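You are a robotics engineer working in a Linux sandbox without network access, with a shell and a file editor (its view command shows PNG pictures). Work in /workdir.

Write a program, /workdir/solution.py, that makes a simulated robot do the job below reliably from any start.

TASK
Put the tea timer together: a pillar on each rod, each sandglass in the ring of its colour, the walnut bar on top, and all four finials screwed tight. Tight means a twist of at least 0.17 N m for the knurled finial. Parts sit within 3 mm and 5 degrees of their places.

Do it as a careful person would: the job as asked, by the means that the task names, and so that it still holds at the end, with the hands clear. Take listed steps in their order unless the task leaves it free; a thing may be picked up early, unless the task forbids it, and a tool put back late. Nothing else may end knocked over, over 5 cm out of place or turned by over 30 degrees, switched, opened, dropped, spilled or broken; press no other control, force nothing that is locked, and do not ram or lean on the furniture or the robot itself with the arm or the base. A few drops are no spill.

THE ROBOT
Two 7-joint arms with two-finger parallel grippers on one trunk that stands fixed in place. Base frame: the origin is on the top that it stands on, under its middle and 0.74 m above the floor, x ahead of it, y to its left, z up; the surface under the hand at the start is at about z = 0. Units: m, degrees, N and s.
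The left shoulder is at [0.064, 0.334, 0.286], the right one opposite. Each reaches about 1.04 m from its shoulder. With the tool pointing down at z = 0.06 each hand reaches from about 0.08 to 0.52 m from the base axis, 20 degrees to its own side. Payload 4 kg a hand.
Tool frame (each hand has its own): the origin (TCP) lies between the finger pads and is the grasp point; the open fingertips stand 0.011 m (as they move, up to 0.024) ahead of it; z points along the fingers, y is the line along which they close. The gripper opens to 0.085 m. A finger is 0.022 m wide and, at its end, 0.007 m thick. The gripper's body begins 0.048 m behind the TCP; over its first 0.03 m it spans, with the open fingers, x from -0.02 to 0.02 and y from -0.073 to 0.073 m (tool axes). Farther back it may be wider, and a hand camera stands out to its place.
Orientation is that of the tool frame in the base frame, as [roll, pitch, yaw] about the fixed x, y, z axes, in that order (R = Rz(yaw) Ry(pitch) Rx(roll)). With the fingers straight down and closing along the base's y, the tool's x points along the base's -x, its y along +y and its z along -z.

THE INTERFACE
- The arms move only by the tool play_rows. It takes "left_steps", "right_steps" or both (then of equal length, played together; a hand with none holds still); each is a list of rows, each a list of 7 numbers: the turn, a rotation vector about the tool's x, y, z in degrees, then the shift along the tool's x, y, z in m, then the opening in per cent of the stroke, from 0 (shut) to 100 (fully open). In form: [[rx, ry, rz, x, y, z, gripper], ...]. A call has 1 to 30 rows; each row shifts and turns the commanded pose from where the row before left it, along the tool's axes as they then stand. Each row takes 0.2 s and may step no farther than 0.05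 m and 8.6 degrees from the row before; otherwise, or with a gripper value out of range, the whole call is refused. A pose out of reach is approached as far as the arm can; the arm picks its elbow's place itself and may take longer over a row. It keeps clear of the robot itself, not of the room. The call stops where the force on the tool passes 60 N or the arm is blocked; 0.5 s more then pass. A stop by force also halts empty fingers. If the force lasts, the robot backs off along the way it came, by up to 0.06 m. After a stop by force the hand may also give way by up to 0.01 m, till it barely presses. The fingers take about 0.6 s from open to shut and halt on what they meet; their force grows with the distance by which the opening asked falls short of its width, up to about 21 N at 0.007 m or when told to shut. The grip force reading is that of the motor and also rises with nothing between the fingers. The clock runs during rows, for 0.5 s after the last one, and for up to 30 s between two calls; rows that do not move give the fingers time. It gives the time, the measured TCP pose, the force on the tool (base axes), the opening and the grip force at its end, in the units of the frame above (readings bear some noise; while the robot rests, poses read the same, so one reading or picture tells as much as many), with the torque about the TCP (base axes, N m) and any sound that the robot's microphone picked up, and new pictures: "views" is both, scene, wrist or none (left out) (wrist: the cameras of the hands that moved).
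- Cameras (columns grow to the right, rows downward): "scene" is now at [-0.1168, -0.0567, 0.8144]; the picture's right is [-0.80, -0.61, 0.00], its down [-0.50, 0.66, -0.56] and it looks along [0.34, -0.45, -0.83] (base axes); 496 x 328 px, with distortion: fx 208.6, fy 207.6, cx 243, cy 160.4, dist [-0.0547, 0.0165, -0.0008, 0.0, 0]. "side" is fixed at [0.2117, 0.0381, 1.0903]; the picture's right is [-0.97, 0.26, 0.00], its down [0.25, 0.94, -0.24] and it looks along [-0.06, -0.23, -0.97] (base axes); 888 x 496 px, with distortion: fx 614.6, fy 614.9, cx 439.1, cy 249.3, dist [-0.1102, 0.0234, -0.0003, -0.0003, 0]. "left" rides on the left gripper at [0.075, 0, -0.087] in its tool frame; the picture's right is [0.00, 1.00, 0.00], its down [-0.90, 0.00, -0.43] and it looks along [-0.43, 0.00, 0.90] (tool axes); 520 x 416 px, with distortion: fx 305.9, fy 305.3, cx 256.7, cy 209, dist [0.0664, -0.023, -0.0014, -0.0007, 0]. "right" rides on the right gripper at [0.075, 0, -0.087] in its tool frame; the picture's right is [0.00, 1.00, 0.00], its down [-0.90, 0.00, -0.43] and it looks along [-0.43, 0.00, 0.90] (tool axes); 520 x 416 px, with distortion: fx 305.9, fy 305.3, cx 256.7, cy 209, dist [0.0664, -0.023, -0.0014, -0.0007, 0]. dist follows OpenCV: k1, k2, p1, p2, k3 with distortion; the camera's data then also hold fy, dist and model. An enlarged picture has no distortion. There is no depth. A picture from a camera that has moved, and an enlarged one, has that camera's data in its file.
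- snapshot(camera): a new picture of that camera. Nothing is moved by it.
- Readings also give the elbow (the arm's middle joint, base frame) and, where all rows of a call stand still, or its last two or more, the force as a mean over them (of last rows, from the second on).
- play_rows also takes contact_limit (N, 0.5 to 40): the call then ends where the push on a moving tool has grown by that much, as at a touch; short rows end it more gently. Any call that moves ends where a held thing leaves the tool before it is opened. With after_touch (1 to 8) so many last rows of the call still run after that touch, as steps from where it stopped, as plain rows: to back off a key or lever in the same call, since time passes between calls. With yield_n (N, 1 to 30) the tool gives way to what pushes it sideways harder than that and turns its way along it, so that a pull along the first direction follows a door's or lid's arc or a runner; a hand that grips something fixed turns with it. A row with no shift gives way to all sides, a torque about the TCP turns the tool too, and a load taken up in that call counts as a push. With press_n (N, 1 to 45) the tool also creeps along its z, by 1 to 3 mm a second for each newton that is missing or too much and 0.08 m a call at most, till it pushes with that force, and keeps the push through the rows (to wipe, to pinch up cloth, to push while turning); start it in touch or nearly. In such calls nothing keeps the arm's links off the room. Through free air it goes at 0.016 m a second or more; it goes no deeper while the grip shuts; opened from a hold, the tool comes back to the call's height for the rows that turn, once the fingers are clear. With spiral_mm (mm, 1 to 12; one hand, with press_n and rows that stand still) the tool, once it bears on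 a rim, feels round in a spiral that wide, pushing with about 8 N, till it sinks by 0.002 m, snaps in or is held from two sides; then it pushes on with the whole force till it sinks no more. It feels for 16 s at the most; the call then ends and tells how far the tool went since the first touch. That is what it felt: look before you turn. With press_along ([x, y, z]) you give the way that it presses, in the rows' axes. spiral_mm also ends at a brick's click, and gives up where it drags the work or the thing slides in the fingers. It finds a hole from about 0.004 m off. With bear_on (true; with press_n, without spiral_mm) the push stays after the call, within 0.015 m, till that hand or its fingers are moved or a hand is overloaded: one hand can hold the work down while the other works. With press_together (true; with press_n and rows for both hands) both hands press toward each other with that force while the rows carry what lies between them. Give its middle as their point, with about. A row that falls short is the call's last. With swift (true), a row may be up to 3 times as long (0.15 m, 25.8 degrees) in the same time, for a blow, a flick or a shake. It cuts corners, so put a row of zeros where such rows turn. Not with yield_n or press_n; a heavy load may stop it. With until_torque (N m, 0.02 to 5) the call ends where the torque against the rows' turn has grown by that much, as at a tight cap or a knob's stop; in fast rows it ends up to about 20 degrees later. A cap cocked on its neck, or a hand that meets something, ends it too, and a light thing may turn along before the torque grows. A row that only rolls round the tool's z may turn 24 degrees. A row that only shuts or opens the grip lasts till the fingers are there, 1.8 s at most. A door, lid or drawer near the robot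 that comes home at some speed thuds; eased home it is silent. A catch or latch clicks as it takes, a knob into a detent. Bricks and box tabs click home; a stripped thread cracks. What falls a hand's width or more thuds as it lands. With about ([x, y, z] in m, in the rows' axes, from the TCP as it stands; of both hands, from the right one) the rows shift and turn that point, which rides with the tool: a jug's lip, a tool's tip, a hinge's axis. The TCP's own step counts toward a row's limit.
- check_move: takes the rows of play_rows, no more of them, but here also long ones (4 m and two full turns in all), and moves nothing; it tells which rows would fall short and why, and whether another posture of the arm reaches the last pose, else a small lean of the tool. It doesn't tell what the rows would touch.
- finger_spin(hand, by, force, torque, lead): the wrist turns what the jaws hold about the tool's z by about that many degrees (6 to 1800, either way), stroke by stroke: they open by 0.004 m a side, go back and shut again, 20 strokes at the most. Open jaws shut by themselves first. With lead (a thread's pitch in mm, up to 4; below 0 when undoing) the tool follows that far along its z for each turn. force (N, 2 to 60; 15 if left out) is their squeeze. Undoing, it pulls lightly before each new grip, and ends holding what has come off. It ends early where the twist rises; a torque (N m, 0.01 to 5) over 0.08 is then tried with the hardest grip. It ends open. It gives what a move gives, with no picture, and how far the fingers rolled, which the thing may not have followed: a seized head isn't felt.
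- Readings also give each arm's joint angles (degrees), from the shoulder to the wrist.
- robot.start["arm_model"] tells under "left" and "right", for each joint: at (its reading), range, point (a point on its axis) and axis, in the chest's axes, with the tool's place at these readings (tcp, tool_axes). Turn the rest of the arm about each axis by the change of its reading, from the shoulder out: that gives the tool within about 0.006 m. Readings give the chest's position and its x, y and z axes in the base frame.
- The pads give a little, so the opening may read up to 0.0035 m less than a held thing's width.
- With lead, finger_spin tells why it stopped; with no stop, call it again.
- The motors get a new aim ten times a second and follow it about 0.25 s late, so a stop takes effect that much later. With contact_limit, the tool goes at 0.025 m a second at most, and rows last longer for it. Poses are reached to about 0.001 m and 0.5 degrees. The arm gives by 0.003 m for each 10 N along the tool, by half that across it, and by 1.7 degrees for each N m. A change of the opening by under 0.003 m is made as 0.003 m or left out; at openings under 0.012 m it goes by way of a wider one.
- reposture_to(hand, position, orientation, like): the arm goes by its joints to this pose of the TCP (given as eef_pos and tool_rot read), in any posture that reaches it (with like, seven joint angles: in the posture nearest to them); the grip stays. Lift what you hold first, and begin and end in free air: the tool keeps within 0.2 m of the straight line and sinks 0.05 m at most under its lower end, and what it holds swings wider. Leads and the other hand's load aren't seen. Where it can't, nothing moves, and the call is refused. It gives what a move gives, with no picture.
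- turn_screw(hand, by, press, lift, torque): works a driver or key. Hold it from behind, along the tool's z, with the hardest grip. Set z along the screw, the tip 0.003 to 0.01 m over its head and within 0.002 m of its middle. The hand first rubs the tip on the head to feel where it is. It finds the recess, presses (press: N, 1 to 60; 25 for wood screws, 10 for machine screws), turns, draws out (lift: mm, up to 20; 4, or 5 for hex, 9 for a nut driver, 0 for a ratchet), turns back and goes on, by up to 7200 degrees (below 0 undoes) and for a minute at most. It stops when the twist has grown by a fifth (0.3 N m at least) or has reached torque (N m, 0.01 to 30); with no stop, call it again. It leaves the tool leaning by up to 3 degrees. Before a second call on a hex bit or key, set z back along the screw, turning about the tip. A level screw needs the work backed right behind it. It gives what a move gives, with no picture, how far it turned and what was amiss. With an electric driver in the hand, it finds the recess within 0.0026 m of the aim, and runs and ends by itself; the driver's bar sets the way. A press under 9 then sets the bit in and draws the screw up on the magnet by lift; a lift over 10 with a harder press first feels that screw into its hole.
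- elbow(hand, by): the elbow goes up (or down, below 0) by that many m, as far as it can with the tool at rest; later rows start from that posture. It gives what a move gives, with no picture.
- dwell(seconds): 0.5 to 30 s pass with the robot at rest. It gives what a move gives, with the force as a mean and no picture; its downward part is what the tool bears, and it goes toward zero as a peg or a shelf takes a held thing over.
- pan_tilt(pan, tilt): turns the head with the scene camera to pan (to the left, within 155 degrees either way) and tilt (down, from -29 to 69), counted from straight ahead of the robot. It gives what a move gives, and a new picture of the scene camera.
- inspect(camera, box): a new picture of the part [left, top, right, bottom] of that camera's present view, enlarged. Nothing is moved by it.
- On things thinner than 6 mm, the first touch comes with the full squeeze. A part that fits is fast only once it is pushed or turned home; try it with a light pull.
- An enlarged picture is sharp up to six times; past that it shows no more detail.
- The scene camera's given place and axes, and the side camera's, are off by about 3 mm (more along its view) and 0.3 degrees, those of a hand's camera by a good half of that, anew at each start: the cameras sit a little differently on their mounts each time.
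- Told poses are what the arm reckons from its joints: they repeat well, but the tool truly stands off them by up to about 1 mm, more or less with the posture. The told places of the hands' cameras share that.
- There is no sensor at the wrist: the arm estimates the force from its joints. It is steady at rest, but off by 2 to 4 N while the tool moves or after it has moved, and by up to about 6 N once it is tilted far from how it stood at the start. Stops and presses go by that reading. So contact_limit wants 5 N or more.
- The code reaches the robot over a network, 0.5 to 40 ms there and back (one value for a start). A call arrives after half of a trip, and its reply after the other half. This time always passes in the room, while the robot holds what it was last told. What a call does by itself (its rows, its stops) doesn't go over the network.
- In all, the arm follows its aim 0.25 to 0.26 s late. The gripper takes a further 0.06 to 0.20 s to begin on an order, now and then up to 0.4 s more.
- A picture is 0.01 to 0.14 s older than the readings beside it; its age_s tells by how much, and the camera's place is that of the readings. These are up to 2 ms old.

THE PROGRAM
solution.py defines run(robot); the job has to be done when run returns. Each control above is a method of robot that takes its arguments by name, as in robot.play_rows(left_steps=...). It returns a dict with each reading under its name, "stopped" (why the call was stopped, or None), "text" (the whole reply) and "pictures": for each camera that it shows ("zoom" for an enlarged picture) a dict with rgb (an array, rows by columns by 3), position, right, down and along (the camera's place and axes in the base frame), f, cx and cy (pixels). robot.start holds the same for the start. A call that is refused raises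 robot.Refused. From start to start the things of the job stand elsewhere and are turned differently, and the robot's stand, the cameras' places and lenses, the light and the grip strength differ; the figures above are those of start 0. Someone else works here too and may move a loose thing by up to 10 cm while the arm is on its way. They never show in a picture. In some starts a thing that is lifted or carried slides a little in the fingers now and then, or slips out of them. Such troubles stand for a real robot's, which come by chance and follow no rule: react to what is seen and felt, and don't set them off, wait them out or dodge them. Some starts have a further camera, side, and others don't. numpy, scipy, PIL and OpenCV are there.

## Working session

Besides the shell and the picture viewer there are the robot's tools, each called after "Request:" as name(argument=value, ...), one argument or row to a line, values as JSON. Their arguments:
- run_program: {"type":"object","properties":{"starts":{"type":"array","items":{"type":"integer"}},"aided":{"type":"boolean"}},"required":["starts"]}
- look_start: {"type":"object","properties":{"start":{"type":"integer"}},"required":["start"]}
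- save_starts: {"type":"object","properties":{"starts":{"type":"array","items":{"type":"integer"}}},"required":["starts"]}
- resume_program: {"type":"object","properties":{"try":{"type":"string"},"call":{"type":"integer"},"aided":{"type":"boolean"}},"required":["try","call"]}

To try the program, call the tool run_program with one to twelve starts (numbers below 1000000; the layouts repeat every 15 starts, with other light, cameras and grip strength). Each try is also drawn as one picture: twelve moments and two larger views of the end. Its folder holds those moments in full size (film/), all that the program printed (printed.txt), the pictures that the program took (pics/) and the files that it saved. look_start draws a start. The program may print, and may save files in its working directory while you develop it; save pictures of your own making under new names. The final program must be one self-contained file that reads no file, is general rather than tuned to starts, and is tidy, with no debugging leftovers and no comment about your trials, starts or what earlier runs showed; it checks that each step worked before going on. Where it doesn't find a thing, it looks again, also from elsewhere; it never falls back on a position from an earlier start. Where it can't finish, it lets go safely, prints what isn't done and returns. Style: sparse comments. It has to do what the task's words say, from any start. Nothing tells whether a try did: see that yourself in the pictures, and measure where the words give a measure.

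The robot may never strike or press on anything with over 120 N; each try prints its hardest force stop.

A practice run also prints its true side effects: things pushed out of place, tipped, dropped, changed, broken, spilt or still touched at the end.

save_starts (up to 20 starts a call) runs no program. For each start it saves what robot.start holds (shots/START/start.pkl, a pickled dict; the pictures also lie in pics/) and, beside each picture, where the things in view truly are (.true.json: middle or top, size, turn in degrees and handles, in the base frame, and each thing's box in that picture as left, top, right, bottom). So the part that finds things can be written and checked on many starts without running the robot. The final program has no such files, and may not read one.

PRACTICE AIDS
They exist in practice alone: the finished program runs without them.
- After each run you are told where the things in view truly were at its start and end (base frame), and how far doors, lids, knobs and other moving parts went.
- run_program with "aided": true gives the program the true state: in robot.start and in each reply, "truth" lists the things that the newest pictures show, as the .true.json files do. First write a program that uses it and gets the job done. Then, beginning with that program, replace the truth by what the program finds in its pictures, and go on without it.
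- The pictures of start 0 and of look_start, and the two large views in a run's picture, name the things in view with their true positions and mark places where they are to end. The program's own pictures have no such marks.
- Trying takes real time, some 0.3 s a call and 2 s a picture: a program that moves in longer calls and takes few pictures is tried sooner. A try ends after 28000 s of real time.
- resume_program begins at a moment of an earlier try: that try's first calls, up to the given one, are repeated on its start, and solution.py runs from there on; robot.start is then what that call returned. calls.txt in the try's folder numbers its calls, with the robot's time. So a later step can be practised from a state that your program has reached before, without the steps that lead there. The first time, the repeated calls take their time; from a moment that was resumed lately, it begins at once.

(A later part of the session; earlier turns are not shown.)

```bash
cd /workdir && cat src/e_sight.py
```

```text
# ---------------------------------------------------------------- pictures

# The least and greatest hue in degrees, and the saturations at which a colour begins and is full.
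HUES = {"red": (-35, 18, 0.12, 0.3), "walnut": (16, 50, 0.12, 0.28), "wood": (46, 88, 0.09, 0.2),
        "brass": (48, 86, 0.36, 0.56), "yellow": (72, 108, 0.16, 0.4), "green": (114, 180, 0.1, 0.28)}
GREY = 128.0


def tint(colours, hue):
    """How surely balanced colours have a hue, from 0 to 1."""
    red, green, blue = np.moveaxis(np.log(np.maximum(colours, 0) + 4), -1, 0)
    saturation = np.hypot(red - green, green - blue)
    if hue in HUES:
        low, high, pale, full = HUES[hue]
        angle = np.degrees(np.arctan2(green - blue, red - green))
        return ramp(angle, low - 5, low + 5) * ramp(angle, high + 5, high - 5) * ramp(saturation, pale, full)
    return ramp(np.abs(green - np.log(GREY) + 0.33), 0.72, 0.62) * ramp(saturation, 0.2, 0.13)


def balance(rgb):
    """The gains that make the picture's commonest pale colour, the table's, a plain grey."""
    colours = cv2.blur(np.float32(rgb), (5, 5))[::4, ::4].reshape(-1, 3)
    colours = colours[(colours.min(1) > 45) & (colours.max(1) < 235)]
    chroma = -np.diff(np.log(colours), axis=1)
    bins = np.arange(-0.3, 0.5, 0.01)
    counts = np.histogram2d(*chroma.T, [bins, bins], weights=np.exp(-(chroma ** 2).sum(1) / 0.05))[0]
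    peak = np.unravel_index(ndimage.gaussian_filter(counts, 1.5).argmax(), counts.shape)
    return GREY / np.median(colours[np.abs(chroma - bins[list(peak)]).max(1) < 0.04], axis=0)


def camera_pose(picture):
    return frame(picture["position"], np.stack([picture[key] for key in ("right", "down", "along")], 1))


def sample(image, pixels):
    pixels = np.float32(pixels)
    flat = pixels.reshape(-1, 2)
    flat = np.resize(flat, (len(flat) // 1000 + 1, 1000, 2))
    values = cv2.remap(image, flat, None, cv2.INTER_LINEAR, borderMode=cv2.BORDER_REPLICATE)
    return values.reshape((-1,) + image.shape[2:])[:pixels[..., 0].size].reshape(pixels.shape[:-1] + image.shape[2:])


def crossed(solid, eye, points, margin):
    """Whether the lines of sight to the points pass through a solid."""
    into, half = solid
    start, half = apply(into, eye), half + margin
    way = apply(into, points) - start
    flat = slice(-1 if len(half) == 2 else -3, None)
    with np.errstate(all="ignore"):
        a, b = [(side * half[flat] - start[flat]) / way[:, flat] for side in (-1, 1)]
        near, far = np.minimum(a, b).max(1), np.maximum(a, b).min(1)
        if len(half) == 2:
            square, toward = (way[:, :2] ** 2).sum(1), -way[:, :2] @ start[:2]
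            root = np.sqrt(toward ** 2 - square * (start[:2] @ start[:2] - half[0] ** 2))
            near, far = np.maximum(near, (toward - root) / square), np.minimum(far, (toward + root) / square)
    return (near < far) & (far > 0) & (near < 1 - 0.003 / np.linalg.norm(way, axis=1))


def hand_solids(tool, gap):
    """What the gripper hides from its own camera."""
    tip = fingertips(gap)
    parts = [((0.023, 0.008, 0.04), 0.004, tip - 0.04), ((0.026, 0.012, 0.04), 0.012, tip - 0.058),
             ((0.036, 0.030, 0.04), 0.014, tip - 0.082)]
    solids = [box(tool @ frame((0, side * (gap / 2 + out), 0)), size, foot)
              for size, out, foot in parts for side in (-1, 1)]
    return solids + [box(tool, (0.04, 0.146, 0.03), -0.078)]


class View:
    """A picture with its camera, and the parts of the robot that stand in its way."""

    def __init__(self, picture, balls, solids, gain=1.0, correction=np.eye(4)):
        self.rgb = np.float32(picture["rgb"] * gain)
        self.told = camera_pose(picture)
        self.pose = self.told @ correction
        self.focal = np.array([picture["f"], picture.get("fy", picture["f"])])
        self.centre = np.array([picture["cx"], picture["cy"]])
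        self.size = np.array(self.rgb.shape[1::-1])
        self.lens = picture.get("dist", np.zeros(5))
        self.balls, self.solids, self.tints = balls, solids, {}

    @property
    def eye(self):
        return self.pose[:3, 3]

    def project(self, points):
        local = (points - self.eye) @ self.pose[:3, :3]
        x, y = np.moveaxis(local[..., :2] / np.maximum(local[..., 2:], 1e-3), -1, 0)
        k1, k2, p1, p2, k3 = self.lens
        square = np.minimum(x * x + y * y, 3.0)
        scale = 1 + square * (k1 + square * (k2 + square * k3)) + 2 * (p1 * y + p2 * x)
        return np.stack([x * scale + p2 * square, y * scale + p1 * square], -1) * self.focal + self.centre

    def frames(self, points, border=3):
        pixels = self.project(points)
        ahead = (points - self.eye) @ self.pose[:3, 2] > 0.02
        return ahead & (pixels > border).all(-1) & (pixels < self.size - 1 - border).all(-1)

    def sees(self, points, solids=(), own=()):
        seen = self.frames(points)
        points = points[seen]
        reach = np.linalg.norm(points - self.eye, axis=1, keepdims=True)
        balls = self.balls[:, :3] - self.eye
        along = np.float32((points - self.eye) / reach) @ np.float32(balls.T)
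        passing = (along ** 2 > (balls ** 2).sum(1) - self.balls[:, 3] ** 2) & (along > 0) & (along < reach)
        hidden = passing.any(1)
        for group, margin in ((self.solids, 0.0005), (solids, 0.001), (own, -0.0005)):
            for solid in group:
                hidden |= crossed(solid, self.eye, points, margin)
        seen[seen] = ~hidden
        return seen

    def tinted(self, hue):
        if hue not in self.tints:
            self.tints[hue] = np.float32(tint(cv2.GaussianBlur(self.rgb, (0, 0), 0.7), hue))
        return self.tints[hue]


# ---------------------------------------------------------------- fitting edges

def edge_rows(hue, points, tangent, face, other, outward=None):
    """Points on an edge with its direction, the two faces that meet there, and the way out of its colour."""
    columns = np.broadcast_arrays(points, tangent, face, other, face + other if outward is None else outward)
    return hue, np.stack(columns, -2).reshape(-1, 5, 3)


def circle_edges(hue, at, radius, face=UP, side=1):
    out, along = spokes(int(12 + 1500 * radius))
    return [edge_rows(hue, at + radius * out, along, face, face, side * out)]


def cylinder_edges(hue, radius, low, high, x=0.0):
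    out, along = spokes(int(12 + 2000 * radius))
    rims = [edge_rows(hue, (x, 0, z) + radius * out, along, out, face) for z, face in ((low, -UP), (high, UP))]
    out = spokes(60)[0][:, None]
    heights = np.linspace(low, high, 4 + int((high - low) / 0.005))[1:-1, None] * UP
    facets = [out @ turn(2, side * np.pi / 60) for side in (-1, 1)]
    return rims + [edge_rows(hue, (x, 0, 0) + radius * out + heights, UP, *facets)]


def box_edges(hue, size):
    half, axes, rows = np.array(size) / 2, np.eye(3), []
    for i, j, k in ((0, 1, 2), (1, 2, 0), (2, 0, 1)):
        steps = np.linspace(-half[i], half[i], 3 + int(size[i] / 0.005))[1:-1, None] * axes[i] + half[2] * UP
        rows += [edge_rows(hue, steps + (a + b) * half, axes[i], a, b)
                 for a in (axes[j], -axes[j]) for b in (axes[k], -axes[k])]
    return rows


@cache
def edges_of(kind, colour):
    height, radius = HEIGHT.get(kind), WIDTH.get(kind, 0) / 2
    if kind == "pillar":
        rows = cylinder_edges("brass", radius, 0, height)
        rows += circle_edges("hole", height * UP, BORE) + circle_edges("hole", 0 * UP, BORE, -UP)
    elif kind == "glass":
        rows = cylinder_edges(colour, radius, 0, CAP) + cylinder_edges(colour, radius, height - CAP, height)
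    elif kind == "finial":
        rows = cylinder_edges("brass", radius, 0, DRUM) + circle_edges("any", height * UP, 0.003)
    elif kind == "bar":
        rows = box_edges("walnut", BAR)
        rows += [row for x in RODS for row in circle_edges("hole", (x, 0, height), BAR_HOLE)]
    elif kind == "holder":
        rows = box_edges("wood", HOLDER)
        rows += [row for x in SOCKETS for row in circle_edges("any", (x, 0, HOLDER[2]), 0.0095)]
    else:
        rows = box_edges("any", SLAB) + [row for x in RODS for row in cylinder_edges("any", 0.003, SLAB[2], 0.132, x)]
        for hue, x in RINGS.items():
            rows += circle_edges(hue, (x, 0, SLAB[2]), RING_RADIUS)
            rows += circle_edges(hue, (x, 0, SLAB[2]), RING_BORE, side=-1)
    return np.concatenate([[hue] * len(part) for hue, part in rows]), np.concatenate([part for _, part in rows])


class Match:
    """The edges of a thing that a view should show, and the likely edges of the picture near them."""

    def __init__(self, view, thing, solids, reach):
        hues, rows = edges_of(thing.kind, thing.colour)
        toward = apply(inverse(thing.pose), view.eye) - rows[:, 0]
        facing = (rows[:, 2:4] * toward[:, None]).sum(-1) > 0
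        marking = (rows[:, 2] == rows[:, 3]).all(-1)
        crease = facing.all(1) & ~marking
        shown = facing.any(1) & (~crease | (np.abs(rows[:, 2] * rows[:, 3]).sum(-1) < 0.5))
        points = apply(thing.pose, rows[:, 0])
        shown[shown] = ~np.any([crossed(own, view.eye, points[shown], -0.0005) for own in solids_of(thing)], 0)
        self.view, self.whole = view, max((shown & ~crease).sum(), 1)
        shown[shown] = view.sees(points[shown], solids)
        hues, rows, points, self.crease = hues[shown], rows[shown], points[shown], crease[shown]
        self.hues, self.points, self.pixels = hues, rows[:, 0], view.project(points)
        along, out = [view.project(points + 1e-4 * rows[:, k] @ thing.pose[:3, :3].T) - self.pixels for k in (1, 4)]
        self.normals = unit(along[:, ::-1] * [1, -1])
        self.normals *= np.where((self.normals * out).sum(1, keepdims=True) < 0, -1, 1)
        self.scale = view.focal[0] / max(np.linalg.norm(thing.middle - view.eye), 0.08)
        self.reach = max(reach * self.scale, 2.5)
        self.offsets, self.merits = self.edges()

    def edges(self):
        steps = np.arange(-np.ceil(self.reach) - 4, np.ceil(self.reach) + 4.1, 0.5)
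        line = self.pixels[:, None] + steps[:, None] * self.normals[:, None]
        beside = self.normals[:, None, ::-1] * [1, -1]
        colours = np.mean([sample(self.view.rgb, line + k * beside) for k in (-1, 0, 1)], 0)
        slope = ndimage.gaussian_filter1d(colours, 1.4, axis=1, order=1) * 2
        strength = np.linalg.norm(slope, axis=-1) / np.sqrt(ndimage.uniform_filter1d(colours.mean(-1), 9, axis=1) + 10)
        inner, outer = np.roll(colours, 4, axis=1), np.roll(colours, -4, axis=1)
        fits = np.ones(strength.shape)
        for hue in set(self.hues) - {"any"}:
            k = self.hues == hue
            if hue == "hole":
                fits[k] = slope[k].sum(-1) > 0
            else:
                fits[k] = 0.25 + 0.75 * tint(inner[k], hue) * (1 - 0.6 * tint(outer[k], hue) * ~self.crease[k, None])
        before, after = np.roll(strength, 1, axis=1), np.roll(strength, -1, axis=1)
        peak = (strength > before) & (strength >= after) & (np.abs(steps) <= self.reach)
        merits = peak * fits * ramp(strength, 0.15, 0.9)
        offsets = steps + 0.25 * (before - after) / np.minimum(before + after - 2 * strength, -1e-6)
        best = np.argsort(-merits, axis=1)[:, :5]
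        return np.take_along_axis(offsets, best, 1), np.take_along_axis(merits, best, 1)

    def moved(self, pose):
        """How far the thing's edges go along their normals if it takes another pose."""
        return ((self.view.project(apply(pose, self.points)) - self.pixels) * self.normals).sum(1)

    def pull(self, moved, blur):
        """The offset that each edge is drawn to, and how firmly."""
        weights = self.merits * np.exp(-0.5 * ((self.offsets - moved[:, None]) / blur) ** 2)
        total = weights.sum(1)
        return (weights * self.offsets).sum(1) / (total + 1e-9), total / (total + 0.3)

    def support(self):
        """The merit of the picture's edge at each outline point."""
        blur = max(0.9, 0.0005 * self.scale)
        return (self.merits * np.exp(-0.5 * (self.offsets / blur) ** 2)).max(1, initial=0)[~self.crease]


def adjust(views, placed, solids, spread, reach):
    """The step, of about the given spread, for which placed(view, step) lies on each view's edges."""
    step, spread = np.zeros(len(spread)), np.array(spread) + 1e-7
    for share in (1.0, 0.4, 0.1):
        matches = [Match(view, placed(view, step), solids, share * reach) for view in views]
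        slopes = [np.stack([match.moved(placed(match.view, step + 1e-4 * axis).pose) / 1e-4
                            for axis in np.eye(len(step))], 1) for match in matches]
        change = np.zeros(len(step))
        for sharpness in (0.7, 0.55, 0.4, 0.3, 0.22, 0.22):
            system, drive = np.diag(spread ** -2.0), -step / spread ** 2
            for match, slope in zip(matches, slopes):
                blur = max(sharpness * match.reach, 0.7)
                offsets, weights = match.pull(slope @ change, blur)
                weights = weights / (blur + 0.3) ** 2
                system, drive = system + slope.T * weights @ slope, drive + slope.T @ (weights * offsets)
            change = np.linalg.solve(system, drive)
        step = step + change
    return step


def rated(view, thing, solids):
    """The thing with the share of its outline that is in sight, and how well the picture bears that out."""
    support = (match := Match(view, thing, solids, 0)).support()
    return replace(thing, seen=len(support) / match.whole, score=support.sum() / (len(support) + 5))


def fit(view, thing, solids, spread, reach, pivot=None):
    """The thing laid on the picture's edges; it may shift and turn by about spread in the pivot's axes."""
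    pivot = frame(thing.middle) if pivot is None else pivot

    def placed(_, step):
        return replace(thing, pose=pivot @ nudge(step) @ inverse(pivot) @ thing.pose)

    return rated(view, placed(view, adjust([view], placed, solids, spread, reach)), solids)


# ---------------------------------------------------------------- finding things

def grid(low, high, step):
    x, y = np.meshgrid(np.arange(low[0], high[0], step), np.arange(low[1], high[1], step), indexing="ij")
    return np.stack([x, y, 0 * x], -1)


def stencils(thing, step):
    """For level cuts through a thing at the origin: the height, and what lies in and around it."""
    if thing.kind == "ring":
        out = np.linalg.norm(grid([-10 * step] * 2, [10.5 * step] * 2, step), axis=-1)
        off = np.abs(out - (RING_RADIUS + RING_BORE) / 2)
        yield SLAB[2], off < 0.0025, (off > 0.006) & (off < 0.011)
        return
    for solid in solids_of(thing)[:2 if thing.kind == "glass" else 1]:
        pose, half = inverse(solid[0]), solid[1]
        reach = step * np.ceil((np.linalg.norm(pose[:2, 3]) + np.linalg.norm(half) + 0.014) / step)
        distance = solid_distance(solid, grid([-reach] * 2, [reach + step / 2] * 2, step) + pose[2, 3] * UP)
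        rise = half[-1] - 0.004 if thing.upright else 0.0
        for height in pose[2, 3] + np.arange(rise, min(0.03 - rise, rise - 0.001), -0.022):
            yield round(height, 3), distance < -0.001, (distance > 0.007) & (distance < 0.014)


def spot(view, thing, near, within, solids, most):
    """The places, and headings, at which the view's colours best fit a thing that rests like this one."""
    is_long = thing.kind in ("holder", "bar")
    step = 0.005 if is_long else 0.003
    headings = np.radians(np.arange(0, 180, 7.5 if is_long else 180 if thing.upright else 15))
    colour = view.tinted({"bar": "walnut", "holder": "wood"}.get(thing.kind, thing.colour or "brass"))
    floor = grid(near - within, near + within, step)
    framed = np.argwhere(view.frames(floor + thing.middle))
    if not len(framed):
        return []
    floor = floor[tuple(slice(max(low - 8, 0), high + 9) for low, high in zip(framed.min(0), framed.max(0)))]
    cuts, scores = {}, []
    for angle in headings:
        total = weight = 0.0
        for height, *masks in stencils(replace(thing, pose=frame(rot=turn(2, angle)) @ thing.pose), step):
            if height not in cuts:
                seen = np.float32(view.sees(floor + height * UP, solids))
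                cuts[height] = np.dstack([seen * sample(colour, view.project(floor + height * UP)), seen])
            inside, around = [cv2.filter2D(cuts[height], -1, mask / mask.sum(), borderType=cv2.BORDER_CONSTANT)
                              for mask in masks]
            share = np.minimum(inside[..., 1], 2 * around[..., 1])
            contrast = inside[..., 0] / (inside[..., 1] + 0.02) - around[..., 0] / (around[..., 1] + 0.02)
            total, weight = total + share * contrast, weight + 0.8 * share + 0.2
        scores.append(total / weight)
    best, score = np.argmax(scores, 0), np.max(scores, 0)
    peaks = np.argwhere((score > 0.16) & (score == ndimage.maximum_filter(score, 9)))
    peaks = sorted(map(tuple, peaks), key=lambda peak: -score[peak])[:most]
    return [replace(thing, pose=frame(floor[peak], turn(2, headings[best[peak]])) @ thing.pose, score=score[peak])
            for peak in peaks]


def spot_base(view, near, within, solids):
    """Poses of the base that pairs of coloured rings point to."""
    rings = [ring for hue in RINGS for ring in spot(view, Thing("ring", frame(), hue), near, within, solids, 4)]
    seeds = []
    for a, b in combinations(rings, 2):
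        span, way = RINGS[b.colour] - RINGS[a.colour], b.at - a.at
        if span and abs(np.linalg.norm(way) - span) < 0.008:
            pose = frame(a.at, turn(2, np.arctan2(way[1], way[0]))) @ frame((-RINGS[a.colour], 0, 0))
            seeds.append(Thing("base", pose, score=(a.score + b.score) / 2))
    return seeds
```

```bash
cd /workdir && cat src/f_eyes.py
```

```text
# ---------------------------------------------------------------- keeping track of things

WANTED = {("base", ""): 1, ("holder", ""): 1, ("bar", ""): 1, **{("glass", hue): 1 for hue in RINGS},
          ("pillar", ""): 4, ("finial", ""): 4}
PASS_MARK = {"base": 0.6, "holder": 0.52, "bar": 0.58, "glass": 0.4, "finial": 0.45, "pillar": 0.3}
CLOSE = 0.5
CELL = 0.01
CELLS = grid((-0.5, -0.9), (1.0, 0.9), CELL)


def postures(kind):
    """The ways in which a loose thing can rest at the origin, in groups from the likeliest on."""
    if kind not in ("pillar", "glass", "finial"):
        return {"bar": [[frame(BAR_REST * UP), frame()]], "holder": [[frame()]]}.get(kind, [])
    lying = frame((-HEIGHT[kind] / 2, 0, WIDTH[kind] / 2), turn(1, np.pi / 2))
    return [[frame()], [lying] + [frame(rot=turn(2, np.pi)) @ lying] * (kind == "finial")]


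def refit(view, thing, solids, reach):
    """A resting thing fitted anew, free to move as it could on what it rests on."""
    is_long = thing.kind in ("base", "holder", "bar") or not thing.upright
    tilt = 0.02 if thing.kind == "pillar" and thing.upright else 0.003
    return fit(view, thing, solids, (reach, reach, 0.001, tilt, tilt, 10 * reach * is_long), reach)


def convincing(thing, share):
    return thing.seen > share and thing.score > PASS_MARK[thing.kind] + 0.1 * (not thing.upright)


def disc(radius):
    return np.linalg.norm(grid([-radius] * 2, [radius + CELL / 2] * 2, CELL), axis=-1) < radius + 0.003


class Ground:
    """What a run of views shows of the table: where it is bare, and what else stands on it."""

    def __init__(self):
        self.views = []
        self.seen, self.bare, self.studied = np.zeros((3,) + CELLS.shape[:2], bool)

    def add(self, view, solids):
        seen = view.sees(CELLS, solids)
        self.views.append(view)
        self.seen |= seen
        self.bare |= seen & (sample(view.tinted("table"), view.project(CELLS)) > 0.5)
        self.studied |= ndimage.binary_erosion(seen & (np.linalg.norm(CELLS - view.eye, axis=-1) < CLOSE), disc(0.02))

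    def table(self):
        """The cells within the outline of the large bare stretches."""
        labels = ndimage.label(ndimage.binary_opening(self.bare, disc(0.02)))[0]
        sizes = np.bincount(labels.ravel(), labels.ravel() > 0)
        cells = np.argwhere(sizes[labels] > max(0.08 * sizes.max(), 1))
        inside = np.zeros(labels.shape, np.uint8)
        if len(cells):
            cv2.fillConvexPoly(inside, cv2.convexHull(np.int32(cells[:, ::-1])), 1)
        return inside > 0

    @staticmethod
    def room(space):
        """Each cell's distance from the known things and the robot's feet."""
        feet = [cylinder(frame(arm.shoulder * [1, 1, 0]), 0.05, 0.1) for arm in space.arms] + TRUNK_SOLIDS
        return np.min([solid_distance(solid, CELLS + 0.015 * UP) for solid in space.solids() + feet], 0)

    def clutter(self, space):
        """Points in whatever stands on the table besides the known things."""
        taken = self.seen & ~self.bare & ndimage.binary_erosion(self.table(), disc(0.02)) & (self.room(space) > 0.025)
        feet = CELLS[ndimage.binary_opening(taken, np.ones((2, 2)))]
        points = feet[:, None] + np.arange(0.01, 0.24, 0.015)[:, None] * UP
        clear = np.any([view.sees(points) & (sample(view.tinted("table"), view.project(points)) > 0.5)
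                        for view in self.views], 0)
        return points[np.cumsum(clear, 1) == 0]

    def clearings(self, space, near, count):
        """Bare spots with room around them, the nearest first."""
        free = ndimage.binary_erosion(self.bare & self.table(), disc(0.04)) & (self.room(space) > 0.055)
        spots = CELLS[::4, ::4][free[::4, ::4]]
        return spots[np.argsort(np.linalg.norm(spots - near, axis=1))[:count]]

    def riddle(self, space, near):
        """The spot most likely to hold a missing thing; it then counts as studied."""
        open_cells = ndimage.binary_dilation(self.table(), disc(0.06), mask=~self.seen)
        open_cells &= ~self.studied & (self.room(space) > 0.005)
        promise = ndimage.gaussian_filter(open_cells * np.where(self.bare, 0.05, 1.0), 1.2) * open_cells
        promise = np.minimum(promise, 0.4) * np.exp(-np.linalg.norm(CELLS - near, axis=-1) / 0.15)
        spot = CELLS[np.unravel_index(promise.argmax(), promise.shape)]
        self.studied |= np.linalg.norm(CELLS - spot, axis=-1) < 0.04
        return spot


class Eyes:
    """Takes pictures, and keeps the list of things true to them."""

    def __init__(self, drive):
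        self.drive, self.space = drive, drive.space
        pictures = drive.reading["pictures"]
        self.gains = {camera: [balance(picture["rgb"])] for camera, picture in pictures.items()}
        self.corrections = {camera: np.eye(4) for camera in pictures}
        self.mounts = {arm: inverse(drive.tool(arm)) @ camera_pose(pictures[arm.name]) for arm in self.space.arms}
        self.ground, self.mirages, self.unsure = Ground(), [], set()

    def view(self, camera, picture):
        drive, balls, solids = self.drive, [MAST[:-1] if camera == "scene" else MAST], list(TRUNK_SOLIDS)
        for arm in self.space.arms:
            if arm.name == camera:
                balls += [arm.column, drive.balls(arm)[:10]]
                solids += hand_solids(drive.tool(arm), drive.gap(arm))
            else:
                balls += [arm.column, drive.balls(arm)]
        return View(picture, np.concatenate(balls), solids, np.median(self.gains[camera], 0), self.corrections[camera])

    def snapshot(self, camera):
        picture = self.drive.call("snapshot", camera=camera)["pictures"][camera]
        self.gains[camera].append(balance(picture["rgb"]))
        return self.view(camera, picture)

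    def panorama(self, zoom=2.8):
        """The head camera's view, pieced together from enlarged parts."""
        whole = self.drive.call("snapshot", camera="scene")["pictures"]["scene"]
        size = np.array(whole["rgb"].shape[1::-1])
        focal, centre = zoom * whole["f"], zoom * np.array([whole["cx"], whole["cy"]])
        rgb = np.zeros((*np.int32(zoom * size[::-1]), 3), np.uint8)
        for share in np.ndindex(3, 3):
            corner = np.array(share) / 2 * (size - size / zoom)
            part = self.drive.call("inspect", camera="scene", box=np.int32([*corner, *corner + size / zoom]).tolist())
            part = part["pictures"]["zoom"]
            scale = focal / part["f"]
            onto = np.c_[scale * np.eye(2), centre - scale * np.array([part["cx"], part["cy"]])]
            cv2.warpAffine(part["rgb"], onto, rgb.shape[1::-1], rgb, borderMode=cv2.BORDER_TRANSPARENT)
        return self.view("scene", {**part, "rgb": rgb, "f": focal, "cx": centre[0], "cy": centre[1]})

    def look_at(self, point, eyes=()):
        """A view of the point by a free hand's camera, from a place away from the given ones."""
        drive = self.drive
        options = [(stop.cost + np.linalg.norm(drive.miss(arm, stop.poses[0])), arm, stop.poses)
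                   for arm in self.space.arms if arm not in drive.held
                   for stop in self.space.lookouts(arm, point, self.mounts[arm])
                   if all(np.linalg.norm((stop.poses[0] @ self.mounts[arm])[:3, 3] - eye) > 0.15 for eye in eyes)]
        for _, arm, poses in sorted(options, key=lambda option: option[0])[:4]:
            with suppress(Blocked):
                drive.travel(arm, poses)
                return self.snapshot(arm.name)
        return None

    def known(self, kind, colour=None):
        return [thing for thing in self.space.things if thing.kind == kind and colour in (None, thing.colour)]

    def missing(self):
        return [key for key, count in WANTED.items() if len(self.known(*key)) < count]

    def move(self, thing, pose):
        for rider in self.space.things:
            if rider.support is thing:
                rider.pose = pose @ inverse(thing.pose) @ rider.pose
        thing.pose = pose

    def forget(self, thing):
        self.space.things = [other for other in self.space.things if other is not thing]

    def finds(self, view, kind, colour, near, within, besides=None):
        """Things of a kind that the view shows apart from the known ones: the usual posture and the clearest first."""
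        others = [thing for thing in self.space.things if besides is None or besides not in (thing, thing.support)]
        solids = [solid for thing in others for solid in solids_of(thing)]
        rivals = [thing for thing in others if thing.kind not in ("holder", "rest")]
        rivals += [thing for thing in self.mirages if thing.kind == kind]
        for seeds in self.seeds(view, kind, colour, near, within, solids):
            fits = [refit(view, seed, solids, 0.008 if kind in ("base", "holder", "bar") else 0.005) for seed in seeds]
            for thing in sorted(fits, key=lambda thing: -thing.score):
                is_new = all(np.hypot(*(thing.middle - other.middle)[:2]) > 0.018 for other in rivals)
                if is_new and convincing(thing, 0.5) and (thing.support or amid_table(view, thing, solids)):
                    rivals.append(thing)
                    yield thing

    def seeds(self, view, kind, colour, near, within, solids):
        """Lists of rough poses worth fitting."""
        if kind == "base":
            yield spot_base(view, near, within, solids)
        for holder in self.known("holder") if kind == "pillar" else []:
            pillars = [Thing(kind, holder.pose @ frame((x, 0, SOCKET_FLOOR)), support=holder) for x in SOCKETS]
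            yield [pillar for pillar in pillars if np.abs(pillar.at - near).max() < within]
        for poses in postures(kind):
            yield [seed for pose in poses for seed in spot(view, Thing(kind, pose, colour), near, within, solids, 6)]

    def track(self, view, thing):
        """Brings a thing's place up to date; tells whether the view shows it."""
        is_close = np.linalg.norm(thing.middle - view.eye) < CLOSE
        found = refit(view, thing, self.space.solids([thing]), 0.004 if is_close else 0.008)
        if not convincing(found, 0.25):
            found = next(self.finds(view, thing.kind, thing.colour, thing.at, 0.13, thing), None)
        if found and (is_close or np.linalg.norm(found.middle - thing.middle) > 0.02):
            self.move(thing, found.pose)
            thing.support = found.support
        return found is not None

    def review(self, view):
        """Tracks the loose things that the view shows from close by, or that are not yet sure."""
        held = [thing for thing, _ in self.drive.held.values()]
        for thing in list(self.space.things):
            is_loose = thing.kind != "rest" and thing not in held and getattr(thing.support, "kind", "") != "base"
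            if is_loose and (thing in self.unsure or np.linalg.norm(thing.middle - view.eye) < CLOSE):
                if rated(view, thing, self.space.solids([thing])).seen > 0.6 and self.track(view, thing):
                    self.unsure.discard(thing)

    def take_in(self, view):
        """Tracks the known things, adds missing ones and maps the ground."""
        self.review(view)
        for (kind, colour), count in WANTED.items():
            lacking = count - len(self.known(kind, colour))
            for thing in islice(self.finds(view, kind, colour, CELLS.mean((0, 1)), 0.8), lacking):
                self.space.things.append(thing)
                if kind == "bar" and thing.at[2] > BAR_REST / 2 and not self.known("rest"):
                    self.space.things.append(Thing("rest", shifted(thing.pose, -thing.at[2] * UP)))
        self.ground.add(view, self.space.solids())
        self.space.widen(self.space.things)
        self.space.clutter = KDTree(self.ground.clutter(self.space))

    def search(self, near=None):
        """Looks with every camera, then from elsewhere for as long as something is missing."""
        self.ground, self.unsure = Ground(), set(self.space.things)
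        if "side" in self.gains:
            self.take_in(self.snapshot("side"))
        self.take_in(self.panorama())
        for arm in self.space.arms:
            self.take_in(self.snapshot(arm.name))
        for pan in (-60, 0, 60):
            if not self.known("base"):
                self.drive.call("pan_tilt", pan=pan, tilt=60)
                self.take_in(self.panorama())
        if near is None:
            near = np.mean([thing.at for thing in self.space.things] or [CELLS.mean((0, 1))], 0)
        for _ in range(14):
            view = self.look_at(self.ground.riddle(self.space, near)) if self.missing() else None
            if view:
                self.take_in(view)

    def calibrate(self, arm, base):
        """Finds how a hand's camera truly sits, from views of the base with the wrist rolled three ways."""
        points = np.concatenate([grid((-0.06, -0.06), (0.07, 0.07), 0.03).reshape(-1, 3) + z * UP for z in (0.21, 0.25)])
        poses = self.space.rolls(arm, base.at + points, np.radians(np.linspace(-100, 100, 9)))
        costs = self.space.pose_cost(arm, poses, STROKE, self.space.solids()) + 12 * np.linalg.norm(points - 0.2 * UP, axis=1)
        if not np.isfinite(costs.min()):
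            return
        poses, views = poses[costs.argmin()], []
        self.drive.travel(arm, poses)
        for leg in (poses[:1], poses[1:5], poses[5:]):
            self.drive.follow(arm, leg)
            views.append(self.snapshot(arm.name))
            self.take_in(views[-1])

        def placed(view, step):
            return replace(base, pose=view.pose @ inverse(nudge(step[6:])) @ inverse(view.pose) @ base.pose @ nudge(step))

        spread = [0.005, 0.005, 0.0005, 0.002, 0.002, 0.02] + [0.002] * 3 + [0.004] * 3
        step = adjust(views, placed, self.space.solids([base]), spread, 0.007)
        self.corrections[arm.name] = self.corrections[arm.name] @ nudge(step[6:])
        self.move(base, base.pose @ nudge(step))

    def gauge(self, arm, view):
        """Measures how the held thing sits in the fingers; tells whether the view shows it there."""
        (thing, grasp), tool = self.drive.held[arm], self.drive.tool(arm)
        solids, is_bar = self.space.solids([thing]), thing.kind == "bar"
        steady = fit(view, thing, solids, (0.001, 0.0003, 0.0005, 0.004, 0.01, 0.005 * is_bar), 0.003, tool)
        seeds = [replace(thing, pose=shifted(tool @ frame(rot=turn(1, tilt)) @ grasp, -drop * UP))
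                 for tilt in (0, -0.12, 0.12) for drop in (0, 0.007)]
        slid = [fit(view, seed, solids, (0.004, 0.0003, 0.005, 0.004, 0.1, 0.005 * is_bar), 0.006, tool) for seed in seeds]
        found = max([replace(steady, score=steady.score + 0.04)] + slid, key=lambda thing: thing.score)
        if convincing(found, 0.2):
            self.drive.held[arm], thing.pose = (thing, inverse(tool) @ found.pose), found.pose
        return convincing(found, 0.2)


def amid_table(view, thing, solids):
    """Whether the view shows mostly bare table around the thing."""
    reach = np.linalg.norm(solids_of(thing)[0][1][:2]) + 0.02 + 0.04 * (not thing.upright)
    points = thing.middle * [1, 1, 0] + reach * spokes(36)[0]
    points = points[view.sees(points, solids + solids_of(thing))]
    return (sample(view.tinted("table"), view.project(points)) > 0.5).sum() > 0.55 * len(points)
```

```bash
cd /workdir && cat src/g_job.py tail.py
```

```text
# ---------------------------------------------------------------- the job

@dataclass(eq=False)
class Slot:
    """A part's place on the base, and how far above it the part first meets its rod or ring."""
    kind: str
    colour: str
    seat: tuple
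    mouth: float
    thing: Thing | None = None
    done: bool = False


def tool_for(kind, pose, grasp, near):
    """Of the tool poses that go with a thing's pose and a grasp, the nearest to the given one."""
    tools = Space.spins(kind, pose) @ inverse(grasp)
    return tools[np.abs(tools - near).sum((1, 2)).argmin()]


def strayed(pose, other, by):
    return np.linalg.norm(pose[:3, 3] - other[:3, 3]) > by or np.abs(pose - other)[:3, :3].max() > 15 * by


class Job:
    def __init__(self, robot):
        self.space = Space([Arm(name, robot.start) for name in ("left", "right")], robot.start)
        self.drive = Driver(robot, self.space)
        self.eyes = Eyes(self.drive)
        self.base = None
        self.slots = [Slot("pillar", "", (x, 0, SLAB[2]), ROD_TIP - SLAB[2]) for x in RODS]
        self.slots += [Slot("glass", hue, (x, 0, SLAB[2] - SEAT_DEPTH), SEAT_DEPTH) for hue, x in RINGS.items()]
        self.slots += [Slot("bar", "", (0, 0, BAR_SEAT), ROD_TIP - BAR_SEAT)]
        self.slots += [Slot("finial", "", (x, 0, THREAD_START), ROD_TIP - THREAD_START) for x in RODS]

    def assemble(self):
        self.eyes.search()
        if not self.eyes.known("base"):
            raise Trouble("the base was not found")
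        self.base = self.eyes.known("base")[0]
        for arm in self.space.arms:
            with suppress(Blocked):
                self.eyes.calibrate(arm, self.base)
        setbacks = 0
        for _ in range(70):
            pending = [slot for slot in self.slots if not slot.done]
            if not pending:
                return
            try:
                self.advance([slot for slot in pending if slot.kind == pending[0].kind])
            except Trouble as trouble:
                setbacks += 1
                if setbacks > 12:
                    raise
                self.recover(trouble)

    def advance(self, slots):
        """Does the next step toward filling these slots."""
        for slot in slots:
            if slot.thing:
                return self.screw(slot)
        thing, plan, slot, spot = self.choose(slots)
        if self.take(thing, plan):
            self.put(plan.arm, slot, spot)

    def goal(self, slot):
        return self.base.pose @ frame(slot.seat)

    def choose(self, slots):
        """The part to move next and the way to do it, with its slot or else a spot to take it from again."""
        loose = [thing for thing in self.eyes.known(slots[0].kind) if thing.support is not self.base]
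        if len(loose) < len(slots):
            self.eyes.search()
            loose = [thing for thing in self.eyes.known(slots[0].kind) if thing.support is not self.base]
        if not loose:
            raise Trouble(f"no {Thing(slots[0].kind, None, slots[0].colour).name} was found")
        plans = {}
        for thing in loose:
            fitting = [slot for slot in slots if slot.colour == thing.colour]
            ways = self.space.transfers(thing, [self.goal(slot) for slot in fitting])
            plans.update({(thing, slot): way for slot, way in zip(fitting, ways)})
        costs = np.array([[getattr(plans.get((thing, slot), Transfer), "cost", 50) for slot in slots] for thing in loose])
        pairs = [(loose[i], slots[j]) for i, j in zip(*linear_sum_assignment(costs))]
        options = [(plans[pair].cost, pair[0], plans[pair], pair[1], None) for pair in pairs if plans.get(pair)]
        limit = min([option[0] for option in options], default=np.inf) - 2
        for thing, slot in plans if limit > 2 else []:
            if (thing, slot) in pairs or thing.colour:
                options += self.relays(thing, self.goal(slot), limit)
        if not options:
            raise Trouble(f"no way was found to bring a {loose[0].name} to its place")
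        return min(options, key=lambda option: option[0])[1:]

    def relays(self, thing, goal, limit):
        """The ways to bring a thing to the goal in two grips, by way of a bare spot."""
        spots = frame(self.eyes.ground.clearings(self.space, (thing.at + goal[:3, 3]) / 2, 40)[::2])
        options = []
        for spot, first in zip(spots, self.space.transfers(thing, spots, limit)):
            second = first and self.space.transfers(replace(thing, pose=spot), [goal], limit - first.cost)[0]
            if second:
                limit = first.cost + second.cost
                options.append((limit + 2, thing, first, None, spot))
        return options

    def approach(self, arm, stop):
        """Goes to the top of a stop's way; a way that the arm cannot take is not planned again."""
        try:
            self.drive.travel(arm, stop.poses)
            if not self.drive.can_follow(arm, stop.poses[1:]):
                raise Blocked(f"the {arm.name} arm cannot go down there")
        except Blocked:
            self.space.refused.append((arm, stop.poses[0]))
            raise

    def take(self, thing, plan):
        """Picks the thing up; tells whether it was where the plan had it."""
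        drive, eyes, arm, poses = self.drive, self.eyes, plan.arm, plan.pick.poses
        drive.grip(arm, open_gap(thing.kind))
        self.approach(arm, plan.pick)
        view = eyes.snapshot(arm.name)
        eyes.review(view)
        if not eyes.track(view, thing):
            self.doubt(thing, view)
            return False
        tool = tool_for(thing.kind, thing.pose, plan.grasp, poses[-1])
        if strayed(tool, poses[-1], 0.004):
            return False
        drive.follow(arm, shifted(poses[1:-1], tool[:3, 3] - poses[-1, :3, 3]))
        is_there = eyes.track(eyes.snapshot(arm.name), thing)
        closer = tool_for(thing.kind, thing.pose, plan.grasp, tool)
        if not is_there or strayed(closer, tool, 0.003):
            drive.follow(arm, poses[-2::-1])
            return False
        for _ in range(2):
            if drive.follow(arm, [closer], 0.005, touch=8):
                break
        if np.linalg.norm(drive.miss(arm, closer)) > 0.003:
            self.space.refused.append((arm, poses[0]))
            raise Trouble(f"something was in the way to the {thing.name}")
        drive.settle(arm, closer, 0.0006)
        drive.grip(arm, 0)
        if abs(drive.gap(arm) + 0.001 - WIDTH[thing.kind]) > 0.004:
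            raise Trouble(f"the fingers did not close on the {thing.name}")
        grasp = inverse(drive.tool(arm)) @ closer @ plan.grasp
        grasp[1, 3], thing.support = 0.0, None
        drive.held[arm] = thing, grasp
        if not drive.follow(arm, shifted(poses[-2::-1], closer[:3, 3] - poses[-1, :3, 3])):
            raise Trouble(f"the {thing.name} would not come up")
        if not eyes.gauge(arm, eyes.snapshot(arm.name)):
            raise Trouble(f"the {thing.name} does not sit in the fingers as it should")
        return True

    def doubt(self, thing, view):
        """Looks for a thing from elsewhere; one that is not there is struck off and searched for."""
        other = self.eyes.look_at(thing.middle, [view.eye])
        if not (other and self.eyes.track(other, thing)):
            self.eyes.forget(thing)
            self.eyes.mirages = self.eyes.mirages[-2:] + [thing]
            self.eyes.search(thing.at)

    def sight_base(self, arm):
        """Measures the base from the hand, stepping aside if the load hides it."""
        drive, eyes, here = self.drive, self.eyes, self.drive.aim[arm]
        if drive.held[arm][0].kind != "bar" and eyes.track(eyes.snapshot(arm.name), self.base):
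            return
        asides = shifted(here, np.outer([-0.07, 0.07], here[:3, 1]))
        costs = self.space.pose_cost(arm, asides[:, None], drive.gap(arm), self.space.solids([drive.held[arm][0]]))
        for aside in asides[np.argsort(costs)[:np.isfinite(costs).sum()]]:
            drive.travel(arm, np.array([aside, here]))
            is_seen = eyes.track(eyes.snapshot(arm.name), self.base)
            drive.follow(arm, [here])
            if is_seen:
                return
        raise Trouble("the base is not where it was")

    def put(self, arm, slot, spot=None):
        """Sets the held thing into its slot, or else down on the spot."""
        drive, thing = self.drive, self.drive.held[arm][0]

        def goal():
            return self.goal(slot) if slot else spot

        def end(near):
            return tool_for(thing.kind, goal(), drive.held[arm][1], near)

        for _ in range(4):
            for stop in self.space.places(arm, thing, drive.held[arm][1], goal())[:1]:
                with suppress(Blocked):
                    self.approach(arm, stop)
                    if slot:
                        self.sight_base(arm)
                    self.eyes.gauge(arm, self.eyes.snapshot(arm.name))
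                    if not strayed(end(stop.poses[-1]), stop.poses[-1], 0.006):
                        self.insert(arm, lambda: end(stop.poses[-1]), slot.mouth if slot else 0.0)
                        drive.release(arm, open_gap(thing.kind))
                        thing.pose = goal()
                        if slot:
                            slot.thing, thing.support = thing, self.base
                        drive.follow(arm, shifted(stop.poses[-2::-1], -drive.miss(arm, stop.poses[-1]) * [1, 1, 0]))
                        return self.confirm(arm, slot, thing)
        raise Trouble(f"the {thing.name} could not be brought over its place")

    def insert(self, arm, end, mouth):
        """Lowers the held thing until it rests with the tool at end(), measuring anew before each attempt."""
        drive, eyes, thing = self.drive, self.eyes, self.drive.held[arm][0]
        for attempt in range(4):
            over = shifted(end(), (mouth + 0.005) * UP)
            drive.follow(arm, [over], 0.01)
            view = eyes.snapshot(arm.name)
            eyes.gauge(arm, view)
            if mouth and thing.kind != "bar":
                eyes.track(view, self.base)
            if strayed(shifted(end(), (mouth + 0.005) * UP), over, 0.006):
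                continue
            seat = end()
            drive.follow(arm, [shifted(seat, (mouth + 0.003) * UP)], 0.01)
            trim = drive.settle(arm, shifted(seat, (mouth + 0.003) * UP)) * [1, 1, 0]
            if self.lower(arm, shifted(seat, trim)):
                return
            if attempt and mouth:
                drive.feel_in(arm)
                if self.lower(arm, shifted(seat, -drive.miss(arm, seat) * [1, 1, 0])):
                    return
        raise Trouble(f"the {thing.name} would not go into its place")

    def lower(self, arm, seat):
        """Goes down by touch; tells whether the touch came at the seat."""
        left = np.inf
        for _ in range(3):
            self.drive.follow(arm, [shifted(seat, -0.005 * UP)], 0.003, touch=6)
            before, left = left, -self.drive.miss(arm, seat)[2]
            if left < 0.0022 or before - left < 0.001:
                break
        return left < 0.0022

    def confirm(self, arm, slot, thing):
        """Checks in pictures that a part which was let go of is in its place."""
        eyes, view = self.eyes, self.eyes.snapshot(arm.name)
        if not slot:
            return eyes.track(view, thing) or self.doubt(thing, view)
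        tried = []
        while view and len(tried) < 3:
            eyes.track(view, self.base)
            found = fit(view, thing, self.space.solids([thing]), (0.001, 0.001, 0.002, 0.02, 0.02, 0), 0.003)
            if convincing(found, 0.25) and not strayed(found.pose, thing.pose, 0.003):
                slot.done = slot.kind != "finial"
                return
            tried.append(view.eye)
            view = len(tried) < 3 and eyes.look_at(thing.middle, tried)
        slot.thing = None
        eyes.forget(thing)
        raise Trouble(f"the {thing.name} is not in its place")

    def screw(self, slot):
        """Runs a finial down its rod, one stroke of the wrist at a time, and tightens it."""
        drive, finial = self.drive, slot.thing
        arm, stop, stroke = min(((arm, *self.space.wrenches(arm, finial)) for arm in self.space.arms),
                                key=lambda option: option[1].cost + np.linalg.norm(drive.miss(option[0], option[1].poses[0])))
        if not np.isfinite(stop.cost):
            raise Trouble("no hand can turn the finial")
        drive.grip(arm, open_gap("finial"))
        planned = finial.at
        self.approach(arm, stop)
        if not self.eyes.track(self.eyes.snapshot(arm.name), self.base):
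            raise Trouble("the base is not where it was")
        if np.linalg.norm(finial.at - planned) > 0.004:
            return
        start = shifted(stop.poses[-1], finial.at - planned)
        drive.follow(arm, [start], 0.005, touch=8)
        for torque in TORQUES:
            for _ in range(int(2 * np.pi * 9 / stroke)):
                drive.roll_back(arm, shifted(start, finial.at - self.goal(slot)[:3, 3]))
                turned, is_tight = drive.twist(arm, stroke, torque)
                sunk = min(turned / (2 * np.pi) * PITCH, finial.at[2] - self.base.at[2] - FINIAL_SEAT)
                finial.pose = shifted(finial.pose, -sunk * UP)
                if is_tight:
                    break
            else:
                raise Trouble("a finial does not get tight")
        drive.grip(arm, open_gap("finial"))
        drive.follow(arm, [shifted(drive.aim[arm], 0.05 * UP)])
        slot.done = True

    def let_go(self):
        """Sets down whatever is held and takes the hands up out of the things."""
        drive = self.drive
        for arm in self.space.arms:
            if arm not in drive.held and drive.gap(arm) < 0.05:
                drive.grip(arm, drive.gap(arm) + 0.012 * (drive.opening[arm] == 0))
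            drive.rise(arm)
        for arm, (thing, grasp) in list(drive.held.items()):
            spots = frame(self.eyes.ground.clearings(self.space, drive.tool(arm)[:3, 3], 12))
            for spot in spots:
                if arm in drive.held:
                    with suppress(Trouble):
                        self.put(arm, None, spot)

    def recover(self, trouble):
        self.let_go()
        if isinstance(trouble, Dropped):
            self.eyes.forget(trouble.thing)
            self.eyes.search(trouble.thing.at * [1, 1, 0])
        elif not isinstance(trouble, Blocked):
            self.eyes.search()

    def undone(self):
        return [Thing(slot.kind, None, slot.colour).name for slot in self.slots if not slot.done]


def run(robot):
    job = Job(robot)
    try:
        job.assemble()
    except Trouble as trouble:
        print("Stopped:", trouble)
    finally:
        with suppress(Trouble):
            job.let_go()
    print("Not done: " + ", ".join(job.undone()) if job.undone() else "The tea timer is put together.")


# ================================================================ DEV TAIL
import pickle, time, traceback, functools
np.set_printoptions(precision=4, suppress=True, linewidth=200)
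LOG = open('log.txt', 'w'); SHOTS = []; DEV = dict(n=0, depth=0, tag='', truth=None, job=None, events=[])
def log(*a): print('  ' * DEV['depth'] + ' '.join(str(x) for x in a), file=LOG, flush=True)
def event(*a): DEV['events'].append(f"{DEV['n']}:" + ' '.join(str(x) for x in a)); log('EVENT', *a)
def brief(x):
    if isinstance(x, Thing): return f"<{x.name} {x.at.round(4)} tilt {np.degrees(np.arccos(np.clip(x.pose[2,2],-1,1))):.1f} yaw {np.degrees(heading(x.pose)):.1f} sc {x.score:.2f}/{x.seen:.2f}>"
    if isinstance(x, Arm): return x.name
    if isinstance(x, Transfer): return f"plan({x.arm.name},cost {x.cost:.1f},lean {np.degrees(np.arccos(-x.pick.poses[-1][2,2].clip(-1,1))):.0f})"
    if isinstance(x, Stop): return f"stop({x.poses[-1][:3,3].round(3)},cost {x.cost:.1f})"
    if isinstance(x, Slot): return f"slot({x.kind},{x.seat[0]})"
    if isinstance(x, View): return f"view{getattr(x,'no','')}"
    if isinstance(x, np.ndarray): return str(x[..., :3, 3].reshape(-1, 3)[-1].round(4)) if x.shape[-2:] == (4, 4) else str(x.round(4)) if x.size < 8 else '[..]'
    if isinstance(x, (list, tuple)): return '(' + ', '.join(map(brief, x[:6])) + ')'
    if isinstance(x, float): return f'{x:.4f}'
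    return '' if callable(x) else str(x)
def traced(owner, name, opening=True, show=lambda r: True):
    f = owner[name] if isinstance(owner, dict) else getattr(owner, name)
    def g(*a, **k):
        args = ', '.join(brief(x) for x in a[0 if isinstance(owner, dict) else 1:]); t0 = time.process_time()
        if opening: log(f'> {name}({args})')
        DEV['depth'] += 1; old = DEV['tag']; DEV['tag'] = name
        try: r = f(*a, **k)
        except Trouble as e:
            DEV['depth'] -= 1; log(f'< {name} raised {e!r}')
            if not getattr(e, 'told', 0): e.told = 1; event(type(e).__name__, str(e)[:110])
            raise
        finally: DEV['tag'] = old
        DEV['depth'] -= 1; dt = time.process_time() - t0
        if (r is not None or not opening) and show(r): log(f"< {name}{'' if opening else '('+args+')'} = {brief(r)}" + (f' [{dt:.1f}s]' if dt > 1 else ''))
        return r
    if isinstance(owner, dict): owner[name] = g
    else: setattr(owner, name, g)
_call = Driver.call
def call(s, control, **a):
    try: r = _call(s, control, **a)
    except Blocked as e: log('REFUSED', control, a if control != 'play_rows' else '', e); raise
    DEV['n'] += 1
    h = 'left' if ('left_steps' in a or a.get('hand') == 'left') else 'right'
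    ex = [l for l in r['text'].split('\n') if not l.startswith(('time_s', 'left_', 'right_', 'chest', 'head', 'left joints', 'right joints'))]
    if 'left_eef_pos' in r:
        log(DEV['n'], control, h[0], r['time_s'], r[h + '_eef_pos'], r[h + '_tool_rot'], 'F', r[h + '_ft_force'], 'T', r[h + '_torque'][2], 'gap', r[h + '_finger_gap'], {k: round(float(v), 2) for k, v in a.items() if k in ('contact_limit', 'by', 'torque', 'spiral_mm')} or '', ex or '', r[h + '_joint angles'] if control in ('reposture_to', 'finger_spin') else '')
        if 'spiral_mm' in a: event('spiral')
    elif control == 'check_move' and 'short' in r['text']: log(DEV['n'], control, ex)
    if r.get('truth') is not None: DEV['truth'] = r['truth']
    return r
Driver.call = call
_view = Eyes.view
def view(s, camera, picture):
    v = _view(s, camera, picture); v.no = len(SHOTS); d = s.drive
    ok, jpg = cv2.imencode('.png', np.ascontiguousarray(picture['rgb'][..., ::-1]))
    SHOTS.append(dict(n=DEV['n'], tag=DEV['tag'], camera=camera, png=jpg, pic={k: x for k, x in picture.items() if k != 'rgb'}, balls=v.balls, solids=v.solids, gain=np.median(s.gains[camera], 0), correction=s.corrections[camera].copy(), truth=DEV['truth'],
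        things=[(t.kind, t.pose.copy(), t.colour) for t in s.space.things], held={a.name: (t.kind, t.colour, g) for a, (t, g) in d.held.items()}, tools={a.name: d.tool(a) for a in s.space.arms}))
    log(f"view{v.no} call {DEV['n']} {camera}"); return v
Eyes.view = view
_track = Eyes.track
def track(s, v, t):
    before = t.pose; f = refit(v, t, s.space.solids([t]), 0.004); r = _track(s, v, t); d = t.at - before[:3, 3]
    log(f"track {t.name} {r} sc {f.score:.2f}/{f.seen:.2f} at {t.at.round(4)} d {(d*1e3).round(1)} tilt {np.degrees(np.arccos(t.pose[2,2].clip(-1,1))):.1f}" + (f" yaw {np.degrees(heading(t.pose)):.2f}" if t.kind in ('base', 'bar', 'holder') else ''))
    if np.linalg.norm(d) > 0.015: event('moved', t.name, before[:3, 3].round(3), d.round(3))
    return r
Eyes.track = track
_gauge = Eyes.gauge
def gauge(s, arm, v):
    t, g0 = s.drive.held[arm]; r = _gauge(s, arm, v); g = s.drive.held[arm][1]; f = rated(v, t, s.space.solids([t]))
    d = (g - g0)[:3, 3] * 1e3; rot = np.degrees(Rotation.from_matrix(g[:3, :3] @ g0[:3, :3].T).as_rotvec())
    log(f"gauge {t.name} {r} sc {f.score:.2f}/{f.seen:.2f} foot {(g[:3,3]*1e3).round(1)} d {d.round(1)} rot {rot.round(1)}")
    if np.linalg.norm(d) > 2.5 or np.abs(rot).max() > 3 or not r: event('gauge', t.name, r, d.round(1), rot.round(0))
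    return r
Eyes.gauge = gauge
_cal = Eyes.calibrate
def calibrate(s, arm, base):
    _cal(s, arm, base); c = s.corrections[arm.name]; log('correction', arm.name, (c[:3, 3] * 1e3).round(2), np.degrees(Rotation.from_matrix(c[:3, :3]).as_rotvec()).round(2), brief(base))
Eyes.calibrate = calibrate
_take_in = Eyes.take_in
def take_in(s, v):
    old = list(s.space.things); t0 = time.process_time(); _take_in(s, v)
    for t in s.space.things:
        if t not in old: log('NEW', brief(t))
    log('missing', s.missing(), 'clutter', s.space.clutter.n, f'[{time.process_time()-t0:.1f}s]')
Eyes.take_in = take_in
_lower = Job.lower
def lower(s, arm, seat):
    r = _lower(s, arm, seat); log('lowered', r, (s.drive.miss(arm, seat) * -1e3).round(1))
    if not r: event('jam', s.drive.held[arm][0].name, round(-s.drive.miss(arm, seat)[2] * 1e3, 1))
    return r
Job.lower = lower
for n in ('choose', 'take', 'put', 'insert', 'confirm', 'screw', 'doubt', 'sight_base', 'recover', 'let_go', 'approach'): traced(Job, n)
for n in ('search', 'look_at', 'calibrate'): traced(Eyes, n)
for n in ('park',): traced(Driver, n)
traced(Driver, 'way_to', False, lambda r: r is None or len(r) > 2)
_run = run
def run(robot):
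    if NO_SIDE: robot.start['pictures'].pop('side', None)
    try: _run(robot)
    except Exception: log(traceback.format_exc()); print(traceback.format_exc()[-700:])
    finally:
        pickle.dump(SHOTS, open('shots.pkl', 'wb')); print('calls', DEV['n'], 'cpu', round(time.process_time())); print('; '.join(DEV['events'])[:700])
NO_SIDE = False
```

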